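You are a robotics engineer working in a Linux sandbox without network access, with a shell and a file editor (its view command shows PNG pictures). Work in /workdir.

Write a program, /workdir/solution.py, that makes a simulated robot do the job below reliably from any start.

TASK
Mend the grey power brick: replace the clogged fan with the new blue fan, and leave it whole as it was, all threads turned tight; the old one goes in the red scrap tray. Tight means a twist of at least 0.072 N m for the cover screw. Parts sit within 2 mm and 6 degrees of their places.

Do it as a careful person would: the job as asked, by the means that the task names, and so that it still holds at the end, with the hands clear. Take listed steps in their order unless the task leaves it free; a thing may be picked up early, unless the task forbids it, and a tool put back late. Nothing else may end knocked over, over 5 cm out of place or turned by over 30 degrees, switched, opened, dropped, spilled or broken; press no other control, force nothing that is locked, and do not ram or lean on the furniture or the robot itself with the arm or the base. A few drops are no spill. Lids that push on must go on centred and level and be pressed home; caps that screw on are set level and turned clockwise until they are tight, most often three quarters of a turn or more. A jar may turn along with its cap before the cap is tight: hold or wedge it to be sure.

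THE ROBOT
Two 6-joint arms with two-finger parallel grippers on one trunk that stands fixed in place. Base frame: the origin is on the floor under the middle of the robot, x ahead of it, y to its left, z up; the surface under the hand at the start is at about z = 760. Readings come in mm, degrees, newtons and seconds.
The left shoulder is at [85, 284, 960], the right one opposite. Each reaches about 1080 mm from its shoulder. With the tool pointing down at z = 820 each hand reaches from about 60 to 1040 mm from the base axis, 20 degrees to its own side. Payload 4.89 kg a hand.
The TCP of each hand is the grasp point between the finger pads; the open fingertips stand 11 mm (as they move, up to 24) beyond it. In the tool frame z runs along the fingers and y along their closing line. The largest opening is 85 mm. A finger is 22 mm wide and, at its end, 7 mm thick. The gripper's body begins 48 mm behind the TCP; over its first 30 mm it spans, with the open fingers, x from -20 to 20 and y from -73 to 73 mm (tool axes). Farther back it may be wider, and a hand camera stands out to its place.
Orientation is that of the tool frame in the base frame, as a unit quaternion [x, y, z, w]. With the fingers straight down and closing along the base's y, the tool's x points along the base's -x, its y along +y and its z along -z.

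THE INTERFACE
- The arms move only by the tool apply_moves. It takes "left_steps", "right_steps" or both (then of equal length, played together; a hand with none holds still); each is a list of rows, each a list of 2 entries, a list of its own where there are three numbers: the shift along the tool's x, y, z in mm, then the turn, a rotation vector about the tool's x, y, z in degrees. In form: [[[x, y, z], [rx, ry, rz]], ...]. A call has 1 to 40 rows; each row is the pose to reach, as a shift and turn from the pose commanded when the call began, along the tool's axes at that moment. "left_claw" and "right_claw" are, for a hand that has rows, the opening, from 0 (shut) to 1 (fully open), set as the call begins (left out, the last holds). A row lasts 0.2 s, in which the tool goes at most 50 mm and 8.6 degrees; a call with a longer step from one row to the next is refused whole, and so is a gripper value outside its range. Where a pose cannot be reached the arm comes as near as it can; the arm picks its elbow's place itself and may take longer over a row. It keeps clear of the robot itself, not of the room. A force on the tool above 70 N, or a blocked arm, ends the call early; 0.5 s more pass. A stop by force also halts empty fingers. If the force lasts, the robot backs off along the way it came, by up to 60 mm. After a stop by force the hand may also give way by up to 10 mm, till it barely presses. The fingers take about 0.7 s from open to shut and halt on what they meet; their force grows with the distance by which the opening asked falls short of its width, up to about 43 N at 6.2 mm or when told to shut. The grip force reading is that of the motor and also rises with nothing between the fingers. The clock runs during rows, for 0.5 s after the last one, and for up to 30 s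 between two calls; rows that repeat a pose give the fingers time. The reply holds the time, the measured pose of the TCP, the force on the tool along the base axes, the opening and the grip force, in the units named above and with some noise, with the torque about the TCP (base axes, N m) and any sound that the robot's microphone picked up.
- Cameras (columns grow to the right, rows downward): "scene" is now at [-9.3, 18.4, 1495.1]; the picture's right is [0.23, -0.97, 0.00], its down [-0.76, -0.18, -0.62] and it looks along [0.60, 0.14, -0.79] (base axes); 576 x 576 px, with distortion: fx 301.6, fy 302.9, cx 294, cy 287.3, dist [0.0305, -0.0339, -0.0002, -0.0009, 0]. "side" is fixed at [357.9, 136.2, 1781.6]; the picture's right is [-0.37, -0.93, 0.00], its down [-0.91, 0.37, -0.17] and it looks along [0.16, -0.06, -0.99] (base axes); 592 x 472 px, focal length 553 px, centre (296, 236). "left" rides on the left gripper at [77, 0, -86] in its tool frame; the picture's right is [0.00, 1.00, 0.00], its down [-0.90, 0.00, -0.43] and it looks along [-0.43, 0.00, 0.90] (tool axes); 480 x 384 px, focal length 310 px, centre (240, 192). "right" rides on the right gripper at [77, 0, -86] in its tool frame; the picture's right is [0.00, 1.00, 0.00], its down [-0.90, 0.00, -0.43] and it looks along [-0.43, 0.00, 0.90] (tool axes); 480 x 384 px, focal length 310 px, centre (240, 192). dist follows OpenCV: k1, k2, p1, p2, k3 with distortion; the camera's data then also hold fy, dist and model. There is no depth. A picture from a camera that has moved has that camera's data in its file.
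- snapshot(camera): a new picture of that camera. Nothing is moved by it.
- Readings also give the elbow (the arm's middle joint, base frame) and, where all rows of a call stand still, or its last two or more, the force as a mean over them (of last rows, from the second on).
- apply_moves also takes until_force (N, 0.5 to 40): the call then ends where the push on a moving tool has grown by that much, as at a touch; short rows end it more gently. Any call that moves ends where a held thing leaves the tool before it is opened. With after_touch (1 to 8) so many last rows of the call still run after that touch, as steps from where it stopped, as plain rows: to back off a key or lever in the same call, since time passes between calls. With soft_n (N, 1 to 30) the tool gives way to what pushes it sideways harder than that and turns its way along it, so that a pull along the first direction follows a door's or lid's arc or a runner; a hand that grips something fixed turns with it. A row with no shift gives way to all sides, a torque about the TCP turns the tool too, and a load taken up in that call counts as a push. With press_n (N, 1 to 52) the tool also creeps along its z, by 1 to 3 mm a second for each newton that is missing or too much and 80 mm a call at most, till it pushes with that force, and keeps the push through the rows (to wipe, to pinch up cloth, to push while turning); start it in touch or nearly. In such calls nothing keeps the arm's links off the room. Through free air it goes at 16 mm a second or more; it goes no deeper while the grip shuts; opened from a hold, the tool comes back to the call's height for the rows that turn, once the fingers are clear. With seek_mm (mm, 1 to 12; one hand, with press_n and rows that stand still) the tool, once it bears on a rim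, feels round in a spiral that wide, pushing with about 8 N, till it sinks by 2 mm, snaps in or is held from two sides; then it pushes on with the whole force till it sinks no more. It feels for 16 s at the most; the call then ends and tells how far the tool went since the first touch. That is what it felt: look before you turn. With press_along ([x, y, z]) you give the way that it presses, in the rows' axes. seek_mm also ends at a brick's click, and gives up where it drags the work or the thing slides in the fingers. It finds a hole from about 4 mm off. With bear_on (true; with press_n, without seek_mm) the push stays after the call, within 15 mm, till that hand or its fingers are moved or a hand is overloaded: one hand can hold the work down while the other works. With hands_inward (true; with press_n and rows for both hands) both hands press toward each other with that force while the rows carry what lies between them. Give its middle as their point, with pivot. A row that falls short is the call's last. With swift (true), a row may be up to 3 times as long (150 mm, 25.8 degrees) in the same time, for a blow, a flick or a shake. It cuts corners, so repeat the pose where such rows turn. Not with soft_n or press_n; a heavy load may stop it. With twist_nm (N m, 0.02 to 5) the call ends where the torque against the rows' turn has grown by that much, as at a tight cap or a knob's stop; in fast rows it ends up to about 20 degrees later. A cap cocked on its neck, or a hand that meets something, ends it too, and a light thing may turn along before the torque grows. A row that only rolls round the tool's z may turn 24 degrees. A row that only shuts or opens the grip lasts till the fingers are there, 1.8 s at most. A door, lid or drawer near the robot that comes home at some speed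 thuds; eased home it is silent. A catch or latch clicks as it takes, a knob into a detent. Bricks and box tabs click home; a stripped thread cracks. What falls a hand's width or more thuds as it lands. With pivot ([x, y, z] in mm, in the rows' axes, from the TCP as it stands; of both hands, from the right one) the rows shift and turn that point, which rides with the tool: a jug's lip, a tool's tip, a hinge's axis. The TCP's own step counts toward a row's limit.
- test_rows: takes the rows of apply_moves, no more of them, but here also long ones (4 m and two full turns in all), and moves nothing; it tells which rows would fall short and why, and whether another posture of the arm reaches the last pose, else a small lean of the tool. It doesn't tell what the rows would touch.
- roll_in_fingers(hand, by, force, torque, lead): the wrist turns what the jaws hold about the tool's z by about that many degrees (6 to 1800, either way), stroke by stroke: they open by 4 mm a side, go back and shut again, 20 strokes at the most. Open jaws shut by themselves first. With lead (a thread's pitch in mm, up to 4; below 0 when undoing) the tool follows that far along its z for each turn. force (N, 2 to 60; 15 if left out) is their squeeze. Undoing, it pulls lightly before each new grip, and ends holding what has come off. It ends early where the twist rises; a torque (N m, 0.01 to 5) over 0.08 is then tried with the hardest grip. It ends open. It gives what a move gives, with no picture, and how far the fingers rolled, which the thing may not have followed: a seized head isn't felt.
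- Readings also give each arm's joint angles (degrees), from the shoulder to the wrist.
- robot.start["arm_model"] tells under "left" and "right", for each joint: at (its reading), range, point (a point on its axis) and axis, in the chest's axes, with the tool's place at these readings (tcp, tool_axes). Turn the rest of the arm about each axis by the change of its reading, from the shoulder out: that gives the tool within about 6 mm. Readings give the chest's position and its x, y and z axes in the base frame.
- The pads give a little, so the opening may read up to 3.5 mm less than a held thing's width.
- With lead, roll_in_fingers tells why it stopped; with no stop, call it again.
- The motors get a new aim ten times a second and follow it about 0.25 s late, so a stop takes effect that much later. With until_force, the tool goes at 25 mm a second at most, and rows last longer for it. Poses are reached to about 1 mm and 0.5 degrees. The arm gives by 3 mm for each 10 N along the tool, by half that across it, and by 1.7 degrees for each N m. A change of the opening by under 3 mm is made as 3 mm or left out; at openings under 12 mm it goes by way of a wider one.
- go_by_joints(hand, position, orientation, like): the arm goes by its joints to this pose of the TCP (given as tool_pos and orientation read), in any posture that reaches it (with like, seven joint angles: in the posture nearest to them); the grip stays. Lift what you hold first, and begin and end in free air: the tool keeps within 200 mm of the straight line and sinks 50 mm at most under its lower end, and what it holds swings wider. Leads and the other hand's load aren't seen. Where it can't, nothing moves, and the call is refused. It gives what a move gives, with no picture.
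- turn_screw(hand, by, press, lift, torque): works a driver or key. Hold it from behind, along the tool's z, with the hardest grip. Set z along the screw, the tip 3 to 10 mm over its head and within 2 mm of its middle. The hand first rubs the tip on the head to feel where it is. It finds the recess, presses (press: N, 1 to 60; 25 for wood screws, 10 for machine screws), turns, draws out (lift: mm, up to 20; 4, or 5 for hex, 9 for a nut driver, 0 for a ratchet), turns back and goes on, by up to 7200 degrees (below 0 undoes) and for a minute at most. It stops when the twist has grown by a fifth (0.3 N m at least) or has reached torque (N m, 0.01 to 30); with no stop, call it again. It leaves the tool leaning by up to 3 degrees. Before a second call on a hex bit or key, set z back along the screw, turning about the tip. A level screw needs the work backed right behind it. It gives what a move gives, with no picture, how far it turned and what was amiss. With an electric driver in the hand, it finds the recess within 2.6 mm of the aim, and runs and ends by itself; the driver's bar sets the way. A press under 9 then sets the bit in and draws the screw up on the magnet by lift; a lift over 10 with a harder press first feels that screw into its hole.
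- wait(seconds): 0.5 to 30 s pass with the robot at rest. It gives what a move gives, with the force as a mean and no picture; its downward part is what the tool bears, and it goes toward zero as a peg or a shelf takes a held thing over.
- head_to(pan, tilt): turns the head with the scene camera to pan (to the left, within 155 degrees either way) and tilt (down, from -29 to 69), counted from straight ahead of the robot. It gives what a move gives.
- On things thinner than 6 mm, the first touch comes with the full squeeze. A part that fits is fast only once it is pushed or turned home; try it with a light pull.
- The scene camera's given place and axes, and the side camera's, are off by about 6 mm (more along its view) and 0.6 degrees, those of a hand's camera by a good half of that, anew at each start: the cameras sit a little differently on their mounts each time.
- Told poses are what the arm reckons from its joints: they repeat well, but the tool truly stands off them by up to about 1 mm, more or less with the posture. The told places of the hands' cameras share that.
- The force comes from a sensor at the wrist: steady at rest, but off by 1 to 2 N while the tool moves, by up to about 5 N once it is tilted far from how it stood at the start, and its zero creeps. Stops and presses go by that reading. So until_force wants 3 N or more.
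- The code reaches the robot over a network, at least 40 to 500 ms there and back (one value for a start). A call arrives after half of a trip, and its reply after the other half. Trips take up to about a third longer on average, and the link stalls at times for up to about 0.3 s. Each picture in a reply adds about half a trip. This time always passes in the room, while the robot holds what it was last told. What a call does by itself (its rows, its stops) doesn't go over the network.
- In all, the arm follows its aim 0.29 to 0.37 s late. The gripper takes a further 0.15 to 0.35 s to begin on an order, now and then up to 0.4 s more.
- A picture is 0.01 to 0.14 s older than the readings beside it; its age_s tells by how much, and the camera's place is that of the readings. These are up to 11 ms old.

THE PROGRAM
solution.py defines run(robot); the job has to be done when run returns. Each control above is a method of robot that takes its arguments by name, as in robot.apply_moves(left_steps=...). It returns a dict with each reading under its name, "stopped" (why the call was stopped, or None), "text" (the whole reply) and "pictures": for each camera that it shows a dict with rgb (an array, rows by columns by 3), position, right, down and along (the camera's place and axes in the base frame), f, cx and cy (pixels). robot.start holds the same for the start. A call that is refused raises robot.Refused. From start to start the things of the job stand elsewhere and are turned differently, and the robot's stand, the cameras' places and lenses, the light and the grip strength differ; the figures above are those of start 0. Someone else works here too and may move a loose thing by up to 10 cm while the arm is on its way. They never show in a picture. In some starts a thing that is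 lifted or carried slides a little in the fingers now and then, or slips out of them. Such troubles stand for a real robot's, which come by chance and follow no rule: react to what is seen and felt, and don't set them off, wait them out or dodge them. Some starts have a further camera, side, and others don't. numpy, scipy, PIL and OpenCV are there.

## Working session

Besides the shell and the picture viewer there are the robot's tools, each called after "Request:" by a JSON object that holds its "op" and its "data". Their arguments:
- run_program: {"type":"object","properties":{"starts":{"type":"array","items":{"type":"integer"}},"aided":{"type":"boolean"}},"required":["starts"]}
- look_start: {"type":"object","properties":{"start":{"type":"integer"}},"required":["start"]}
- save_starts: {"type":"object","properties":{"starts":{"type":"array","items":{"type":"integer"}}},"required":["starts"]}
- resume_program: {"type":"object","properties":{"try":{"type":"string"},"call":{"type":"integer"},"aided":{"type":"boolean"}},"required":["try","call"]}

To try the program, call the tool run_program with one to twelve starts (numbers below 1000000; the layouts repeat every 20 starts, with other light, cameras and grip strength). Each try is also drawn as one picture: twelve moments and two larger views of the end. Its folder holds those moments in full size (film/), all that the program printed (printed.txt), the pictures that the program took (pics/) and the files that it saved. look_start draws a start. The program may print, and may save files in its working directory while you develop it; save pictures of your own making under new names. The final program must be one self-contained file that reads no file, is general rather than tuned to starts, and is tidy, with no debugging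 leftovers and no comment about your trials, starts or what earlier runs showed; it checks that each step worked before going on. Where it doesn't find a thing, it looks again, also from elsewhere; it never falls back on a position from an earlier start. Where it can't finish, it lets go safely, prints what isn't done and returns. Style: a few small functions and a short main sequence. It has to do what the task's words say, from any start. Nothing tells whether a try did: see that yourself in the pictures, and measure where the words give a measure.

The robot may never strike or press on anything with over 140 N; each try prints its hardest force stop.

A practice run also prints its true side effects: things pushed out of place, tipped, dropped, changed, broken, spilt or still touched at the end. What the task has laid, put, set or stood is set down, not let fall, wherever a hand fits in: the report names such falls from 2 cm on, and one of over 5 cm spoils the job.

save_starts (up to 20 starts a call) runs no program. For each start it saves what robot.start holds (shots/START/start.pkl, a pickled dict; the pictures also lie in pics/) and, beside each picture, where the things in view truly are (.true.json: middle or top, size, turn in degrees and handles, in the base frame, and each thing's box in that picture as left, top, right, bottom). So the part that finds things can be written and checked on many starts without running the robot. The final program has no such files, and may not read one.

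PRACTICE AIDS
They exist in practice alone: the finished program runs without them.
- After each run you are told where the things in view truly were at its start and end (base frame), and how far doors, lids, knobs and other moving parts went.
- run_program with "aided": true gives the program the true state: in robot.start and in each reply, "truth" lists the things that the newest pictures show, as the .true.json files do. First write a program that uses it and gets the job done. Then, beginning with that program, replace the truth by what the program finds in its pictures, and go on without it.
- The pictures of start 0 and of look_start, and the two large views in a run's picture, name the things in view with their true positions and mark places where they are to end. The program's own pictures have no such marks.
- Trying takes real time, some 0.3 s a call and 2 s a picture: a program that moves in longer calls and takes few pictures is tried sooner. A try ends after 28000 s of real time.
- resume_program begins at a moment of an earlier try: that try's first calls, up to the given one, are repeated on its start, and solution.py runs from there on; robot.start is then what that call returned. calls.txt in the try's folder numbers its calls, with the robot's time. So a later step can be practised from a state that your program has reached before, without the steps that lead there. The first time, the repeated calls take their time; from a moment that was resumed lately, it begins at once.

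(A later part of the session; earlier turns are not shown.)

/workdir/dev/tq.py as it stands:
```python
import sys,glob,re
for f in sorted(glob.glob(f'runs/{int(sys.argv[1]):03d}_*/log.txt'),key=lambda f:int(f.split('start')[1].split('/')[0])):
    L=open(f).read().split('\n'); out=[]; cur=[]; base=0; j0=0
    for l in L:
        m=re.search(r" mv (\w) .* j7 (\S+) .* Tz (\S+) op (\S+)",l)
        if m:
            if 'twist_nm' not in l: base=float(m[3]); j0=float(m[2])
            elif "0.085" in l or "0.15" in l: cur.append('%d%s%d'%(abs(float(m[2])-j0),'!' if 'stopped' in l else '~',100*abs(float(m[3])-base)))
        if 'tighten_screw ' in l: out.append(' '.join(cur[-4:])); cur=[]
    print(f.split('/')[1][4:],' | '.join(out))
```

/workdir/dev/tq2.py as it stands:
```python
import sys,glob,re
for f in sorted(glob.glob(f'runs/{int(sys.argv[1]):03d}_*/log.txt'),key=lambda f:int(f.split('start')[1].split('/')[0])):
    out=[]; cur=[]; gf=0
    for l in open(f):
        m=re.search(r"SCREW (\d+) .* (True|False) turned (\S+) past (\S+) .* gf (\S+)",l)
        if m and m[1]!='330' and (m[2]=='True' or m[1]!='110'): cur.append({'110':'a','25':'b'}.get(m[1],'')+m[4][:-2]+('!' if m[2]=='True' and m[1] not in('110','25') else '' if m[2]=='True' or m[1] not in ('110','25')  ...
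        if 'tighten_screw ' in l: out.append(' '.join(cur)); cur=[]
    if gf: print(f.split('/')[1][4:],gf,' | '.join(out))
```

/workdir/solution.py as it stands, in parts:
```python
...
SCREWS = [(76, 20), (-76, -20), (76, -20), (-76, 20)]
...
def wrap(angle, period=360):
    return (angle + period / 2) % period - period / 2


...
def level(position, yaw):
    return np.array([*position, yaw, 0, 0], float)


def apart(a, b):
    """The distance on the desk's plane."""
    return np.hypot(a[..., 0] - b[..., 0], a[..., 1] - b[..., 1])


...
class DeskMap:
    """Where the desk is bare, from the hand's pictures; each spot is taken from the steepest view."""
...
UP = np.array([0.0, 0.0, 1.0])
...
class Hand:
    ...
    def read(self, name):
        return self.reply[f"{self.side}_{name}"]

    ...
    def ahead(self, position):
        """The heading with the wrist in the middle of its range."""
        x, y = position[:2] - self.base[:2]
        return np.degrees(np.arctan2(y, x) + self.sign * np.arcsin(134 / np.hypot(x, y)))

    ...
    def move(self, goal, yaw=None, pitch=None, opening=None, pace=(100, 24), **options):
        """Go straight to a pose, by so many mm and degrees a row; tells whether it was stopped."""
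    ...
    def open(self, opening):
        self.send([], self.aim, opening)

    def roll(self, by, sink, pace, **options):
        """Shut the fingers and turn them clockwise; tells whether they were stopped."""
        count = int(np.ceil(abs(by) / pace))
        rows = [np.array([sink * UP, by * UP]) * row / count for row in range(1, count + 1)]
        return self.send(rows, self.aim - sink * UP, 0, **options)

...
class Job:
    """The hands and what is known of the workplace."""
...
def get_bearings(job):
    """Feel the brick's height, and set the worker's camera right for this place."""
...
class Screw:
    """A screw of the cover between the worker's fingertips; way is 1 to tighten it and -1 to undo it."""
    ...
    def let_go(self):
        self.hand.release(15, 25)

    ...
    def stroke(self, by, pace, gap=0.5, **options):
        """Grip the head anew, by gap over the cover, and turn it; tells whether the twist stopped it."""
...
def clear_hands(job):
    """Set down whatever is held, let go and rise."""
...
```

```bash
cd /workdir; f=$(grep -l "SCREW" runs/*/log.txt | tail -1); echo $f; grep -n "SCREW" $f | cut -c1-200 | head -60; for i in 1 2 3 4 5 6 7 8 9 10 11 12 13; do echo "--- exp$i: $(head -c 300 dev/exp$i.py | tr '\n' ' ')"; done
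```

```text
runs/069_start3019/log.txt
599: 653.0 #354  SCREW 330 {'gap': 1.3, 'twist_nm': 0.07} False turned 330 past -31.0 brick -80.0 Tz -0.05 gf 40.1 z 0.1 
602: 662.7 #356  SCREW 330 {'gap': 1.3, 'twist_nm': 0.07} False turned 330 past -61.0 brick -80.0 Tz -0.03 gf 39.4 z 0.7 
605: 671.8 #358  SCREW 330 {'gap': 1.3, 'twist_nm': 0.07} False turned 330 past -92.0 brick -80.0 Tz -0.02 gf 40.0 z 0.4 
608: 682.1 #360  SCREW 330 {'gap': 1.3, 'twist_nm': 0.07} False turned 330 past -122.0 brick -80.0 Tz -0.01 gf 39.8 z 1.2 
611: 695.4 #362  SCREW 110 {'twist_nm': 0.06} True turned 107 past -14.0 brick -80.0 Tz -0.08 gf 40.2 z 0.4 
614: 702.3 #364  SCREW 25 {'twist_nm': 0.085} True turned 5 past -10.0 brick -80.0 Tz -0.04 gf 40.4 z 0.3 
617: 710.1 #366  SCREW 45 {'twist_nm': 0.15} True turned 39 past 1.0 brick -80.0 Tz -0.08 gf 39.8 z 0.2 
631: 729.8 #374  SCREW 330 {'gap': 1.3, 'twist_nm': 0.07} False turned 330 past -29.0 brick -80.0 Tz -0.05 gf 39.4 z 0.5 
634: 738.5 #376  SCREW 330 {'gap': 1.3, 'twist_nm': 0.07} False turned 330 past -62.0 brick -80.0 Tz -0.02 gf 39.9 z 1.1 
637: 747.7 #378  SCREW 330 {'gap': 1.3, 'twist_nm': 0.07} False turned 330 past -94.0 brick -81.0 Tz -0.03 gf 39.9 z 0.2 
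640: 757.2 #380  SCREW 330 {'gap': 1.3, 'twist_nm': 0.07} False turned 330 past -124.0 brick -81.0 Tz -0.02 gf 39.9 z 0.8 
643: 772.0 #382  SCREW 110 {'twist_nm': 0.06} True turned 105 past -20.0 brick -81.0 Tz -0.05 gf 40.4 z 0.5 
646: 779.8 #384  SCREW 25 {'twist_nm': 0.085} True turned 8 past -12.0 brick -81.0 Tz -0.05 gf 40.4 z 0.5 
649: 786.8 #386  SCREW 45 {'twist_nm': 0.15} False turned 45 past -3.0 brick -81.0 Tz 0.02 gf 39.7 z 0.6 
652: 794.7 #388  SCREW 45 {'twist_nm': 0.15} False turned 45 past 0.0 brick -81.0 Tz 0.03 gf 39.6 z 0.4 
655: 803.5 #390  SCREW 45 {'twist_nm': 0.15} False turned 45 past 3.0 brick -81.0 Tz 0.03 gf 40.1 z 0.4 
669: 822.6 #398  SCREW 330 {'gap': 1.3, 'twist_nm': 0.07} False turned 330 past -34.0 brick -81.0 Tz -0.05 gf 39.3 z 0.3 
672: 832.6 #400  SCREW 330 {'gap': 1.3, 'twist_nm': 0.07} False turned 330 past -65.0 brick -81.0 Tz -0.01 gf 39.7 z 0.4 
675: 841.5 #402  SCREW 330 {'gap': 1.3, 'twist_nm': 0.07} False turned 330 past -96.0 brick -81.0 Tz -0.03 gf 39.9 z 0.4 
678: 850.5 #404  SCREW 330 {'gap': 1.3, 'twist_nm': 0.07} False turned 330 past -125.0 brick -81.0 Tz -0.02 gf 40.1 z 0.9 
681: 863.6 #406  SCREW 110 {'twist_nm': 0.06} False turned 110 past -15.0 brick -81.0 Tz -0.02 gf 40.0 z 0.8 
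684: 868.4 #408  SCREW 110 {'twist_nm': 0.06} True turned 7 past -8.0 brick -81.0 Tz -0.08 gf 39.4 z 0.7 
687: 873.2 #410  SCREW 25 {'twist_nm': 0.085} True turned 4 past -4.0 brick -81.0 Tz -0.08 gf 40.4 z 0.7 
690: 881.1 #412  SCREW 45 {'twist_nm': 0.15} True turned 39 past 7.0 brick -81.0 Tz -0.12 gf 40.0 z 0.5 
704: 900.5 #420  SCREW 330 {'gap': 1.3, 'twist_nm': 0.07} False turned 330 past -28.0 brick -82.0 Tz -0.04 gf 39.7 z 0.3 
707: 910.9 #422  SCREW 330 {'gap': 1.3, 'twist_nm': 0.07} False turned 330 past -59.0 brick -82.0 Tz -0.05 gf 39.4 z 0.5 
710: 919.4 #424  SCREW 330 {'gap': 1.3, 'twist_nm': 0.07} False turned 330 past -90.0 brick -82.0 Tz -0.05 gf 39.8 z 0.8 
713: 928.8 #426  SCREW 330 {'gap': 1.3, 'twist_nm': 0.07} False turned 330 past -120.0 brick -82.0 Tz -0.05 gf 40.2 z 0.4 
716: 946.6 #428  SCREW 110 {'twist_nm': 0.06} True turned 107 past -14.0 brick -82.0 Tz -0.1 gf 39.6 z 0.5 
719: 954.3 #430  SCREW 25 {'twist_nm': 0.085} True turned 10 past -5.0 brick -82.0 Tz -0.1 gf 39.5 z 0.4 
722: 962.1 #432  SCREW 45 {'twist_nm': 0.15} False turned 45 past 3.0 brick -82.0 Tz 0.02 gf 39.9 z 0.5 
725: 970.8 #434  SCREW 45 {'twist_nm': 0.15} False turned 45 past 6.0 brick -82.0 Tz 0.07 gf 39.7 z 0.5 
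728: 979.2 #436  SCREW 45 {'twist_nm': 0.15} False turned 45 past 9.0 brick -82.0 Tz 0.03 gf 39.9 z 0.4 
--- exp1: def tighten_screw2(job, corner):     screw = Screw(job, corner, 1)     for _ in range(4):         screw.stroke(330, 24, gap=1.3, twist_nm=0.07)     screw.stroke(85, 3, twist_nm=0.05)     for tw in (0.03,0.04,0.05,0.06,0.07,0.08,0.09,0.1,0.11,0.12,0.13,0.14,0.15,0.16,0.18): screw.stroke(20, 1, twist_
--- exp2: _V = {'k': 0} _rng = np.random.default_rng() def _cov():     T = _S['truth']; b = [t for t in T if t['name'] == 'grey power brick']     if not b: return 'no truth'     B = level([*b[0]['centre'][:2], 760], b[0]['yaw'])     return str(b[0]['centre']) + str(b[0]['yaw']) + ' '.join('(%.0f %.0f %.0f t%d
--- exp3: _V = {'k': 0} _rng = np.random.default_rng() _C3 = [(*c, 0) for c in SCREWS] def _cov():     T = _S['truth']; b = [t for t in T if t['name'] == 'grey power brick']     if not b: return 'no truth'     B = level([*b[0]['centre'][:2], 760], b[0]['yaw'])     return str(b[0]['centre']) + str(b[0]['yaw'])
--- exp4: _rng = np.random.default_rng() def _d(a, b): return np.array([*local(a, b[:3]), wrap(b[3] - a[3])]).round(1) def state(job):     T = {}     for h in job.hands:         for t in job.robot.snapshot(camera=h.side).get('truth', []):             if t['name'] in ('grey power brick', 'brick cover', 'cover 
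--- exp5: def _d(a, b): return np.array([*local(a, b[:3]), wrap(b[3] - a[3])]).round(1) def state(job, hands=None):     T = {}     for h in hands or job.hands:         for t in job.robot.snapshot(camera=h.side).get('truth', []):             if t['name'] in ('grey power brick', 'brick cover', 'cover screw'): T
--- exp6: def _d(a, b): return np.array([*local(a, b[:3]), wrap(b[3] - a[3])]).round(1) def state(job, hands=None):     T = {}     for h in hands or job.hands:         for t in job.robot.snapshot(camera=h.side).get('truth', []):             if t['name'] in ('grey power brick', 'brick cover', 'cover screw'): T
--- exp7: exec(open('/workdir/dev/lib1.py').read(), globals()) def cycles(job):     hand, holder = job.worker, job.worker.other     Hand.give_way = lambda *a: None     take_out(job, COVER)     spot = holder.within_reach(place(job.brick, (220, 0, 200)))     holder.fly(spot, holder.nearest(job.brick[3] + 180, s
--- exp8: exec(open('/workdir/dev/lib1.py').read(), globals()) def err(hand, goal):     p = hand.load_pose(); R = Rotation.from_quat(hand.read('orientation'))     return R.inv().apply(goal[:3] - p[:3]), wrap(goal[3] - p[3]) def step(hand, goal, how):     shift, turn = err(hand, goal)     R = Rotation.from_qua
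--- exp9: exec(open('/workdir/dev/lib1.py').read(), globals()) def tstate(job):     T = [t for t in _S['truth'] if t['name'] in ('grey power brick', 'brick cover', 'cover screw')]; B = job.brick     sc = sorted([(*np.round(local(B, np.array(t['centre']))).astype(int).tolist(), t['tilt']) for t in T if t['name
--- exp10: exec(open('/workdir/dev/lib1.py').read(), globals()) def tstate(job):     T = [t for t in _S['truth'] if t['name'] in ('grey power brick', 'brick cover', 'cover screw')]; B = job.brick     sc = sorted([(*np.round(local(B, np.array(t['centre']))).astype(int).tolist(), t['tilt']) for t in T if t['name
--- exp11: ARMED = set(); _send = Hand.send; _transfer = transfer def _send2(self, rows, goal, opening=None, **options):     rng = _S.setdefault('rng', np.random.default_rng(int(abs(self.position[0] * 10))))     if self.load and self.load.name in ARMED and opening is None and not (set(options) - {'swift'}) and
--- exp12: def close_up(job):     job.loose.pop(HOOD.name, None); job.loose.pop(COVER.name, None)     job.fallen[COVER.name] = np.array([646.29, 29.37, 829.48, 219.76, 0., 0.])     transfer(job, COVER, CASE) STEPS[7] = close_up 
--- exp13: # scramble: the robot first sets the brick down elsewhere, then starts afresh _survey = survey def survey(job):     _survey(job); rng = np.random.default_rng(int(abs(job.brick[0] * 100)))     yaw = job.brick[3] + rng.choice([-1, 1]) * rng.uniform(25, 100)     job.map.mark(BRICK, job.brick, bare=True
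```

```bash
cd /workdir; cat dev/exp1.py; echo; for f in $(grep -l "'twist_nm': 0.18" runs/*/log.txt | head -3); do echo "## $f"; grep "SCREW" $f | grep -v "SCREW 330" | cut -c1-150 | head -34; done
```

```text
def tighten_screw2(job, corner):
    screw = Screw(job, corner, 1)
    for _ in range(4):
        screw.stroke(330, 24, gap=1.3, twist_nm=0.07)
    screw.stroke(85, 3, twist_nm=0.05)
    for tw in (0.03,0.04,0.05,0.06,0.07,0.08,0.09,0.1,0.11,0.12,0.13,0.14,0.15,0.16,0.18): screw.stroke(20, 1, twist_nm=tw)
    screw.let_go()
def tighten_screws(job):
    for corner in SCREWS[:3]: tighten_screw(job, corner)
    tighten_screw2(job, SCREWS[3])
STEPS[-2] = tighten_screws

## runs/037_start0/log.txt
 527.6 #16   SCREW 110 {'twist_nm': 0.06} True turned 108 past -14.0 brick -136.0 Tz -0.02 gf 42.7 z 0.6 
 540.1 #18   SCREW 25 {'twist_nm': 0.085} False turned 25 past -7.0 brick -136.0 Tz 0.04 gf 42.0 z 0.4 
 543.8 #20   SCREW 110 {'twist_nm': 0.06} True turned 1 past -6.0 brick -136.0 Tz -0.08 gf 42.8 z 0.6 
 547.1 #22   SCREW 25 {'twist_nm': 0.085} True turned 0 past -6.0 brick -136.0 Tz -0.06 gf 42.8 z 0.5 
 557.8 #24   SCREW 22 {'twist_nm': 0.15} False turned 22 past -2.0 brick -136.0 Tz 0.02 gf 42.7 z 0.5 
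 619.3 #40   SCREW 110 {'twist_nm': 0.06} True turned 106 past -16.0 brick -136.0 Tz -0.04 gf 43.3 z 0.5 
 626.3 #42   SCREW 25 {'twist_nm': 0.085} True turned 8 past -9.0 brick -136.0 Tz -0.01 gf 42.4 z 0.4 
 636.4 #44   SCREW 22 {'twist_nm': 0.15} False turned 22 past -1.0 brick -136.0 Tz 0.07 gf 43.0 z 0.3 
 696.8 #60   SCREW 110 {'twist_nm': 0.06} False turned 110 past -15.0 brick -137.0 Tz 0.0 gf 42.2 z 0.4 
 701.2 #62   SCREW 110 {'twist_nm': 0.06} True turned 6 past -9.0 brick -137.0 Tz 0.0 gf 42.3 z 0.4 
 706.0 #64   SCREW 25 {'twist_nm': 0.085} True turned 4 past -6.0 brick -137.0 Tz -0.02 gf 42.6 z 0.4 
 716.0 #66   SCREW 22 {'twist_nm': 0.15} False turned 22 past 0.0 brick -137.0 Tz 0.06 gf 42.7 z 0.5 
 774.5 #82   SCREW 85 {'twist_nm': 0.05} False turned 85 past -40.0 brick -137.0 Tz 0.01 gf 42.5 z 0.6 
 785.1 #84   SCREW 20 {'twist_nm': 0.03} False turned 20 past -22.0 brick -138.0 Tz 0.0 gf 42.8 z 0.6 
 790.9 #86   SCREW 20 {'twist_nm': 0.04} True turned 9 past -13.0 brick -138.0 Tz -0.03 gf 42.9 z 0.6 
 796.0 #88   SCREW 20 {'twist_nm': 0.05} True turned 4 past -12.0 brick -138.0 Tz -0.01 gf 43.2 z 0.6 
 802.7 #90   SCREW 20 {'twist_nm': 0.06} True turned 10 past -9.0 brick -138.0 Tz -0.03 gf 42.8 z 0.5 
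 809.0 #92   SCREW 20 {'twist_nm': 0.07} True turned 9 past -9.0 brick -138.0 Tz -0.05 gf 43.4 z 0.5 
 817.9 #94   SCREW 20 {'twist_nm': 0.08} True turned 16 past -4.0 brick -138.0 Tz -0.03 gf 43.1 z 0.7 
 827.5 #96   SCREW 20 {'twist_nm': 0.09} True turned 19 past -2.0 brick -138.0 Tz -0.04 gf 42.9 z 0.6 
 836.6 #98   SCREW 20 {'twist_nm': 0.1} False turned 20 past 0.0 brick -138.0 Tz 0.07 gf 43.0 z 0.5 
 845.7 #100  SCREW 20 {'twist_nm': 0.11} False turned 20 past 1.0 brick -138.0 Tz 0.05 gf 42.9 z 0.3 
 855.0 #102  SCREW 20 {'twist_nm': 0.12} False turned 20 past 4.0 brick -137.0 Tz 0.04 gf 42.7 z 0.3 
 863.2 #104  SCREW 20 {'twist_nm': 0.13} False turned 20 past 4.0 brick -138.0 Tz 0.04 gf 42.3 z 0.4 
 872.5 #106  SCREW 20 {'twist_nm': 0.14} False turned 20 past 6.0 brick -138.0 Tz 0.0 gf 43.1 z 0.7 
 880.8 #108  SCREW 20 {'twist_nm': 0.15} False turned 20 past 8.0 brick -138.0 Tz 0.01 gf 42.3 z 0.4 
 889.0 #110  SCREW 20 {'twist_nm': 0.16} False turned 20 past 9.0 brick -138.0 Tz 0.04 gf 42.6 z 0.4 
 897.9 #112  SCREW 20 {'twist_nm': 0.18} False turned 20 past 12.0 brick -138.0 Tz 0.02 gf 42.9 z 0.4 
```

```bash
cd /workdir; python dev/tq2.py 69; echo; for r in 68 67 66 65 64; do echo "## run $r"; python dev/tq.py $r; done 2>/dev/null | head -70
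```

```text
start3000 34.6 a-15 b-6~ a-3 b-3 2 4 6 | a-15 b-8~ a-5 b-4 2 4 6 | a-5 b0 7 9 11 | a-10 b-2~ a0 b1 4 7 9
start3001 36.8 a-11 b-4 1 -1 17 | a-12 b-10 0 2 4 | a-4 b-1 5 8 10 | a-4 b0 5 7 9
start3008 30.9 a-16 b-11 -5 -2 1 | a-15 b-8 -4 -2 0 | a-7 b-2 1 3 5 | a-12 b-3 1 3 6
start3010 41.0 a-14 b-8 3! | a-16 b-10 4! | a-6 b-3 -9 7! | a-60 b-36~ a-6 b-2 6!
start3013 35.2 a-15 b-8 -4 -2 0 | a-13 b-10 -3 -1 1 | a-9 b-1 1 4 6 | a-11 b-6~ a-3 b-1 3 6 8
start3018 35.1 a-16 b-8 0 3 6 | a-14 b-11 -2 1 3 | a-8 b-2 2 5 7 | a-7 b-4 4 6 9
start3019 39.9 a-14 b-10 1! | a-20 b-12 -3 0 3 | a-8 b-4 7! | a-14 b-5 3 6 9

## run 68
start0 
start2 
start4 
start6 
start8 
start11 
start13 
start14 
start16 
start18 
## run 67
start9 
## run 66
start9 
## run 65
start9 
## run 64
start0 
start1 
start2 
start3 
start5 
start7 
start9 
start10 
start13 
start15 
```

```bash
cd /workdir; cat > dev/probe_tail.py <<'EOF'


# ---- PROBE (practice only) ----
def run(robot):
    job = Job(robot)
    job.worker = hand = job.hands[0]
    job.map = DeskMap([], np.zeros(3))
    job.map.mark = lambda *a, **k: None
    job.desk = 760.0
    job.brick = job.home = level([635, 10, 760], -141)
    get_bearings(job)
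    def rel():
        T = robot.snapshot(camera="left").get("truth") or []
        b = [t["yaw"] for t in T if t["name"] == "grey power brick"]
        sc = [t for t in T if t["name"] == "cover screw"]
        t = min(sc, key=lambda t: apart(np.array(t["centre"]), hand.position))
        return wrap(t["yaw"] - b[0])
    for corner in SCREWS:
        s = Screw(job, corner, 1)
        first, out = rel(), []
        for twist in (0.04, 0.055, 0.072, 0.072, 0.085):
            stop = s.stroke(25, 1, twist_nm=twist)
            rolled = round(165 - hand.read("joint angles")[6] * hand.sign)
            out.append(f"{twist}:{'stop' if stop else 'none'}@{rolled} screw+{wrap(first - rel()):.0f}")
        print("ladder", corner, "rel", first, "gf", hand.read("grasp_force"), " | ".join(out))
        s.let_go()
    if robot.start["time_s"] < 100:
        for corner in SCREWS:
            s = Screw(job, corner, 1)
            hand.move(s.spot + 0.5 * UP, hand.ahead(s.spot) + 165, opening=15)
            hand.open(0)
            t0, first, out = robot.wait(seconds=1)["left_torque"][2], rel(), []
            for k in range(14):
                hand.roll(1.0, 0, 1)
                tz = robot.wait(seconds=0.5)["left_torque"][2] - t0
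                if k % 2:
                    out.append(f"{k + 1}: Tz {tz:.2f} screw+{wrap(first - rel()):.0f}")
            print("slow", corner, "rel", first, " | ".join(out))
            s.let_go()
    clear_hands(job)
EOF
cat dev/final_v3.py dev/probe_tail.py > solution.py; head -4 runs/071_start5209/calls.txt
```

```text
1 4.6 s apply_moves
2 5.5 s apply_moves
3 7.1 s apply_moves
4 8.1 s apply_moves
```

Request:
{"op": "resume_program", "data": {"try": "071_start5209", "call": 358, "aided": true}}

```text
start 5209: the program ran to its end; ended at 994 s after 126 calls; force stops 0; side effects: none; picture: runs/073_start5209/film.png
truly, at the start (base frame, mm): grey power brick middle [634.0, 10.0, 777.0], turned -141.0 degrees; new blue fan middle [456.0, -27.0, 765.0], turned -103.0 degrees; brick cover middle [634.0, 10.0, 797.0], turned -141.0 degrees; cover screw middle [681.0, 73.0, 799.0], turned -141.0 degrees; cover screw middle [706.0, 42.0, 799.0], turned -141.0 degrees; cover screw middle [562.0, -22.0, 799.0], turned -141.0 degrees; cover screw middle [588.0, -53.0, 799.0], turned -141.0 degrees; scrap top [404.0, -150.0, 764.0], turned -101.0 degrees; cleaning cloth middle [553.0, -343.0, 761.0], its own corners [[540.0, -229.0, 761.0], [442.0, -352.0, 761.0], [563.0, -452.0, 761.0], [661.0, -330.0, 761.0]], 100% lying open; laptop lid middle [878.0, -237.0, 881.0], turned to 108.1 degrees (shut 0.0, open 125.0); pen middle [647.0, -435.0, 765.0], turned -127.0 degrees; laptop power button middle [726.0, -161.0, 769.0], slid to -0.0 (shut 0.0, open 2.0); cross screwdriver middle [593.0, 139.0, 775.0], turned -104.0 degrees; stapler arm middle [749.0, -454.0, 801.0], turned to -0.0 degrees (shut 0.0, open 9.0); stapler middle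 [750.0, -452.0, 776.0], turned -123.0 degrees; red scrap tray middle [404.0, -150.0, 771.0], turned -101.0 degrees
truly, at the end (base frame, mm): grey power brick middle [636.0, 12.0, 777.0], turned -142.0 degrees; brick cover middle [636.0, 12.0, 797.0], turned -142.0 degrees; cover screw middle [708.0, 43.0, 799.0], turned 87.0 degrees; cover screw middle [564.0, -19.0, 799.0], turned 65.0 degrees; cover screw middle [588.0, -51.0, 799.0], turned 15.0 degrees; clogged fan middle [402.0, -152.0, 769.0], turned 169.0 degrees; scrap top [404.0, -150.0, 764.0], turned -101.0 degrees; cross screwdriver middle [593.0, 139.0, 775.0], turned -104.0 degrees; parts dish middle [902.0, 103.0, 770.0], turned -135.0 degrees; laptop middle [885.0, -92.0, 768.0], turned 177.0 degrees; laptop lid middle [878.0, -237.0, 881.0], turned to 108.1 degrees (shut 0.0, open 125.0); kitchen scale tare button middle [438.0, -827.0, 719.0], slid to -0.0 (shut 0.0, open 2.0)
truly, parts that move: laptop lid turns from 0 (shut) to 125 (open) degrees: 108.1 at the start, 108.1 to 108.1 on the way, 108.1 at the end; laptop power button slides from 0 (shut) to 2 (open) mm: -0 at the start, -0 to -0 on the way, -0 at the end; stapler arm turns from 0 (shut) to 9 (open) degrees: -0 at the start, -0 to -0 on the way, -0 at the end; kitchen scale tare button slides from 0 (shut) to 2 (open) mm: -0 at the start, -0 to -0 on the way, -0 at the end
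ladder (76, 20) rel 156.0 gf 41.6 0.04:stop@1 screw+-1 | 0.055:stop@0 screw+-2 | 0.072:stop@0 screw+-2 | 0.072:stop@1 screw+-2 | 0.085:stop@1 screw+-2
ladder (-76, -20) rel -133.0 gf 42.4 0.04:stop@0 screw+0 | 0.055:stop@0 screw+0 | 0.072:stop@0 screw+0 | 0.072:stop@0 screw+2 | 0.085:stop@0 screw+2
ladder (76, -20) rel -155.0 gf 41.9 0.04:stop@0 screw+-2 | 0.055:stop@0 screw+-2 | 0.072:stop@1 screw+-3 | 0.072:stop@1 screw+-3 | 0.085:stop@8 screw+-2
ladder (-76, 20) rel -130.0 gf 42.0 0.04:stop@0 screw+1 | 0.055:stop@0 screw+1 | 0.072:stop@0 screw+1 | 0.072:stop@0 screw+1 | 0.085:stop@0 screw+1
```

Request:
{"op": "resume_program", "data": {"try": "071_start5209", "call": 2, "aided": true}}

```text
start 5209: the program ran to its end; ended at 391 s after 307 calls; force stops 0; side effects: none; picture: runs/074_start5209/film.png
truly, at the start (base frame, mm): grey power brick middle [634.0, 10.0, 777.0], turned -141.0 degrees; new blue fan middle [456.0, -27.0, 765.0], turned -103.0 degrees; brick cover middle [634.0, 10.0, 797.0], turned -141.0 degrees; cover screw middle [681.0, 73.0, 799.0], turned -141.0 degrees; cover screw middle [706.0, 42.0, 799.0], turned -141.0 degrees; cover screw middle [562.0, -22.0, 799.0], turned -141.0 degrees; cover screw middle [588.0, -53.0, 799.0], turned -141.0 degrees; scrap top [404.0, -150.0, 764.0], turned -101.0 degrees; cleaning cloth middle [553.0, -343.0, 761.0], its own corners [[540.0, -229.0, 761.0], [442.0, -352.0, 761.0], [563.0, -452.0, 761.0], [661.0, -330.0, 761.0]], 100% lying open; laptop lid middle [878.0, -237.0, 881.0], turned to 108.1 degrees (shut 0.0, open 125.0); pen middle [647.0, -435.0, 765.0], turned -127.0 degrees; laptop power button middle [726.0, -161.0, 769.0], slid to -0.0 (shut 0.0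, open 2.0); cross screwdriver middle [593.0, 139.0, 775.0], turned -104.0 degrees; stapler arm middle [749.0, -454.0, 801.0], turned to -0.0 degrees (shut 0.0, open 9.0); stapler middle [750.0, -452.0, 776.0], turned -123.0 degrees; red scrap tray middle [404.0, -150.0, 771.0], turned -101.0 degrees
truly, at the end (base frame, mm): grey power brick middle [638.0, 17.0, 777.0], turned -144.0 degrees; new blue fan middle [456.0, -27.0, 765.0], turned -103.0 degrees; brick cover middle [638.0, 17.0, 797.0], turned -144.0 degrees; cover screw middle [688.0, 78.0, 799.0], turned -165.0 degrees; cover screw middle [711.0, 45.0, 799.0], turned -156.0 degrees; cover screw middle [564.0, -11.0, 799.0], turned -147.0 degrees; cover screw middle [588.0, -44.0, 799.0], turned -166.0 degrees; scrap top [404.0, -150.0, 764.0], turned -101.0 degrees; cross screwdriver middle [593.0, 139.0, 775.0], turned -104.0 degrees; parts dish middle [902.0, 103.0, 770.0], turned -135.0 degrees; laptop middle [885.0, -92.0, 768.0], turned 177.0 degrees; laptop lid middle [878.0, -237.0, 881.0], turned to 108.1 degrees (shut 0.0, open 125.0); kitchen scale tare button middle [438.0, -827.0, 719.0], slid to -0.0 (shut 0.0, open 2.0)
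truly, parts that move: laptop lid turns from 0 (shut) to 125 (open) degrees: 108.1 at the start, 108.1 to 108.1 on the way, 108.1 at the end; laptop power button slides from 0 (shut) to 2 (open) mm: -0 at the start, -0 to -0 on the way, -0 at the end; stapler arm turns from 0 (shut) to 9 (open) degrees: -0 at the start, -0 to -0 on the way, -0 at the end; kitchen scale tare button slides from 0 (shut) to 2 (open) mm: -0 at the start, -0 to -0 on the way, -0 at the end
ladder (76, 20) rel 0.0 gf 42.0 0.04:stop@0 screw+1 | 0.055:stop@8 screw+8 | 0.072:stop@0 screw+9 | 0.072:stop@1 screw+9 | 0.085:stop@5 screw+13
ladder (-76, -20) rel 0.0 gf 41.6 0.04:stop@1 screw+1 | 0.055:stop@1 screw+2 | 0.072:stop@2 screw+4 | 0.072:stop@2 screw+5 | 0.085:stop@5 screw+11
ladder (76, -20) rel 0.0 gf 41.4 0.04:stop@0 screw+-1 | 0.055:stop@0 screw+-1 | 0.072:stop@1 screw+-2 | 0.072:stop@1 screw+-2 | 0.085:stop@1 screw+-2
ladder (-76, 20) rel 0.0 gf 42.4 0.04:stop@0 screw+1 | 0.055:stop@0 screw+2 | 0.072:stop@0 screw+2 | 0.072:stop@0 screw+3 | 0.085:stop@0 screw+3
slow (76, 20) rel -13.0 2: Tz -0.05 screw+2 | 4: Tz -0.03 screw+3 | 6: Tz -0.02 screw+5 | 8: Tz -0.03 screw+6 | 10: Tz -0.02 screw+7 | 12: Tz -0.02 screw+8 | 14: Tz -0.01 screw+9
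slow (-76, -20) rel -10.0 2: Tz 0.02 screw+1 | 4: Tz 0.02 screw+3 | 6: Tz 0.04 screw+4 | 8: Tz 0.02 screw+5 | 10: Tz 0.03 screw+7 | 12: Tz 0.02 screw+9 | 14: Tz 0.06 screw+11
slow (76, -20) rel 2.0 2: Tz 0.00 screw+1 | 4: Tz 0.01 screw+2 | 6: Tz 0.02 screw+3 | 8: Tz 0.01 screw+3 | 10: Tz 0.04 screw+4 | 12: Tz 0.03 screw+5 | 14: Tz 0.01 screw+6
slow (-76, 20) rel -3.0 2: Tz -0.01 screw+2 | 4: Tz 0.00 screw+3 | 6: Tz -0.01 screw+5 | 8: Tz -0.01 screw+5 | 10: Tz 0.00 screw+7 | 12: Tz 0.01 screw+8 | 14: Tz -0.06 screw+9
```

```bash
cd /workdir; cp dev/final_v3.py solution.py; md5sum solution.py
```

```text
b2907705435cc8639000ea460797af2a  solution.py
```

```bash
cd /workdir; md5sum solution.py runs/071_start5209/solution.py; grep -c "PROBE\|DEV" solution.py; python -c "import ast;ast.parse(open('solution.py').read());print('parses')"
```

```text
b2907705435cc8639000ea460797af2a  solution.py
b2907705435cc8639000ea460797af2a  runs/071_start5209/solution.py
0
parses
```

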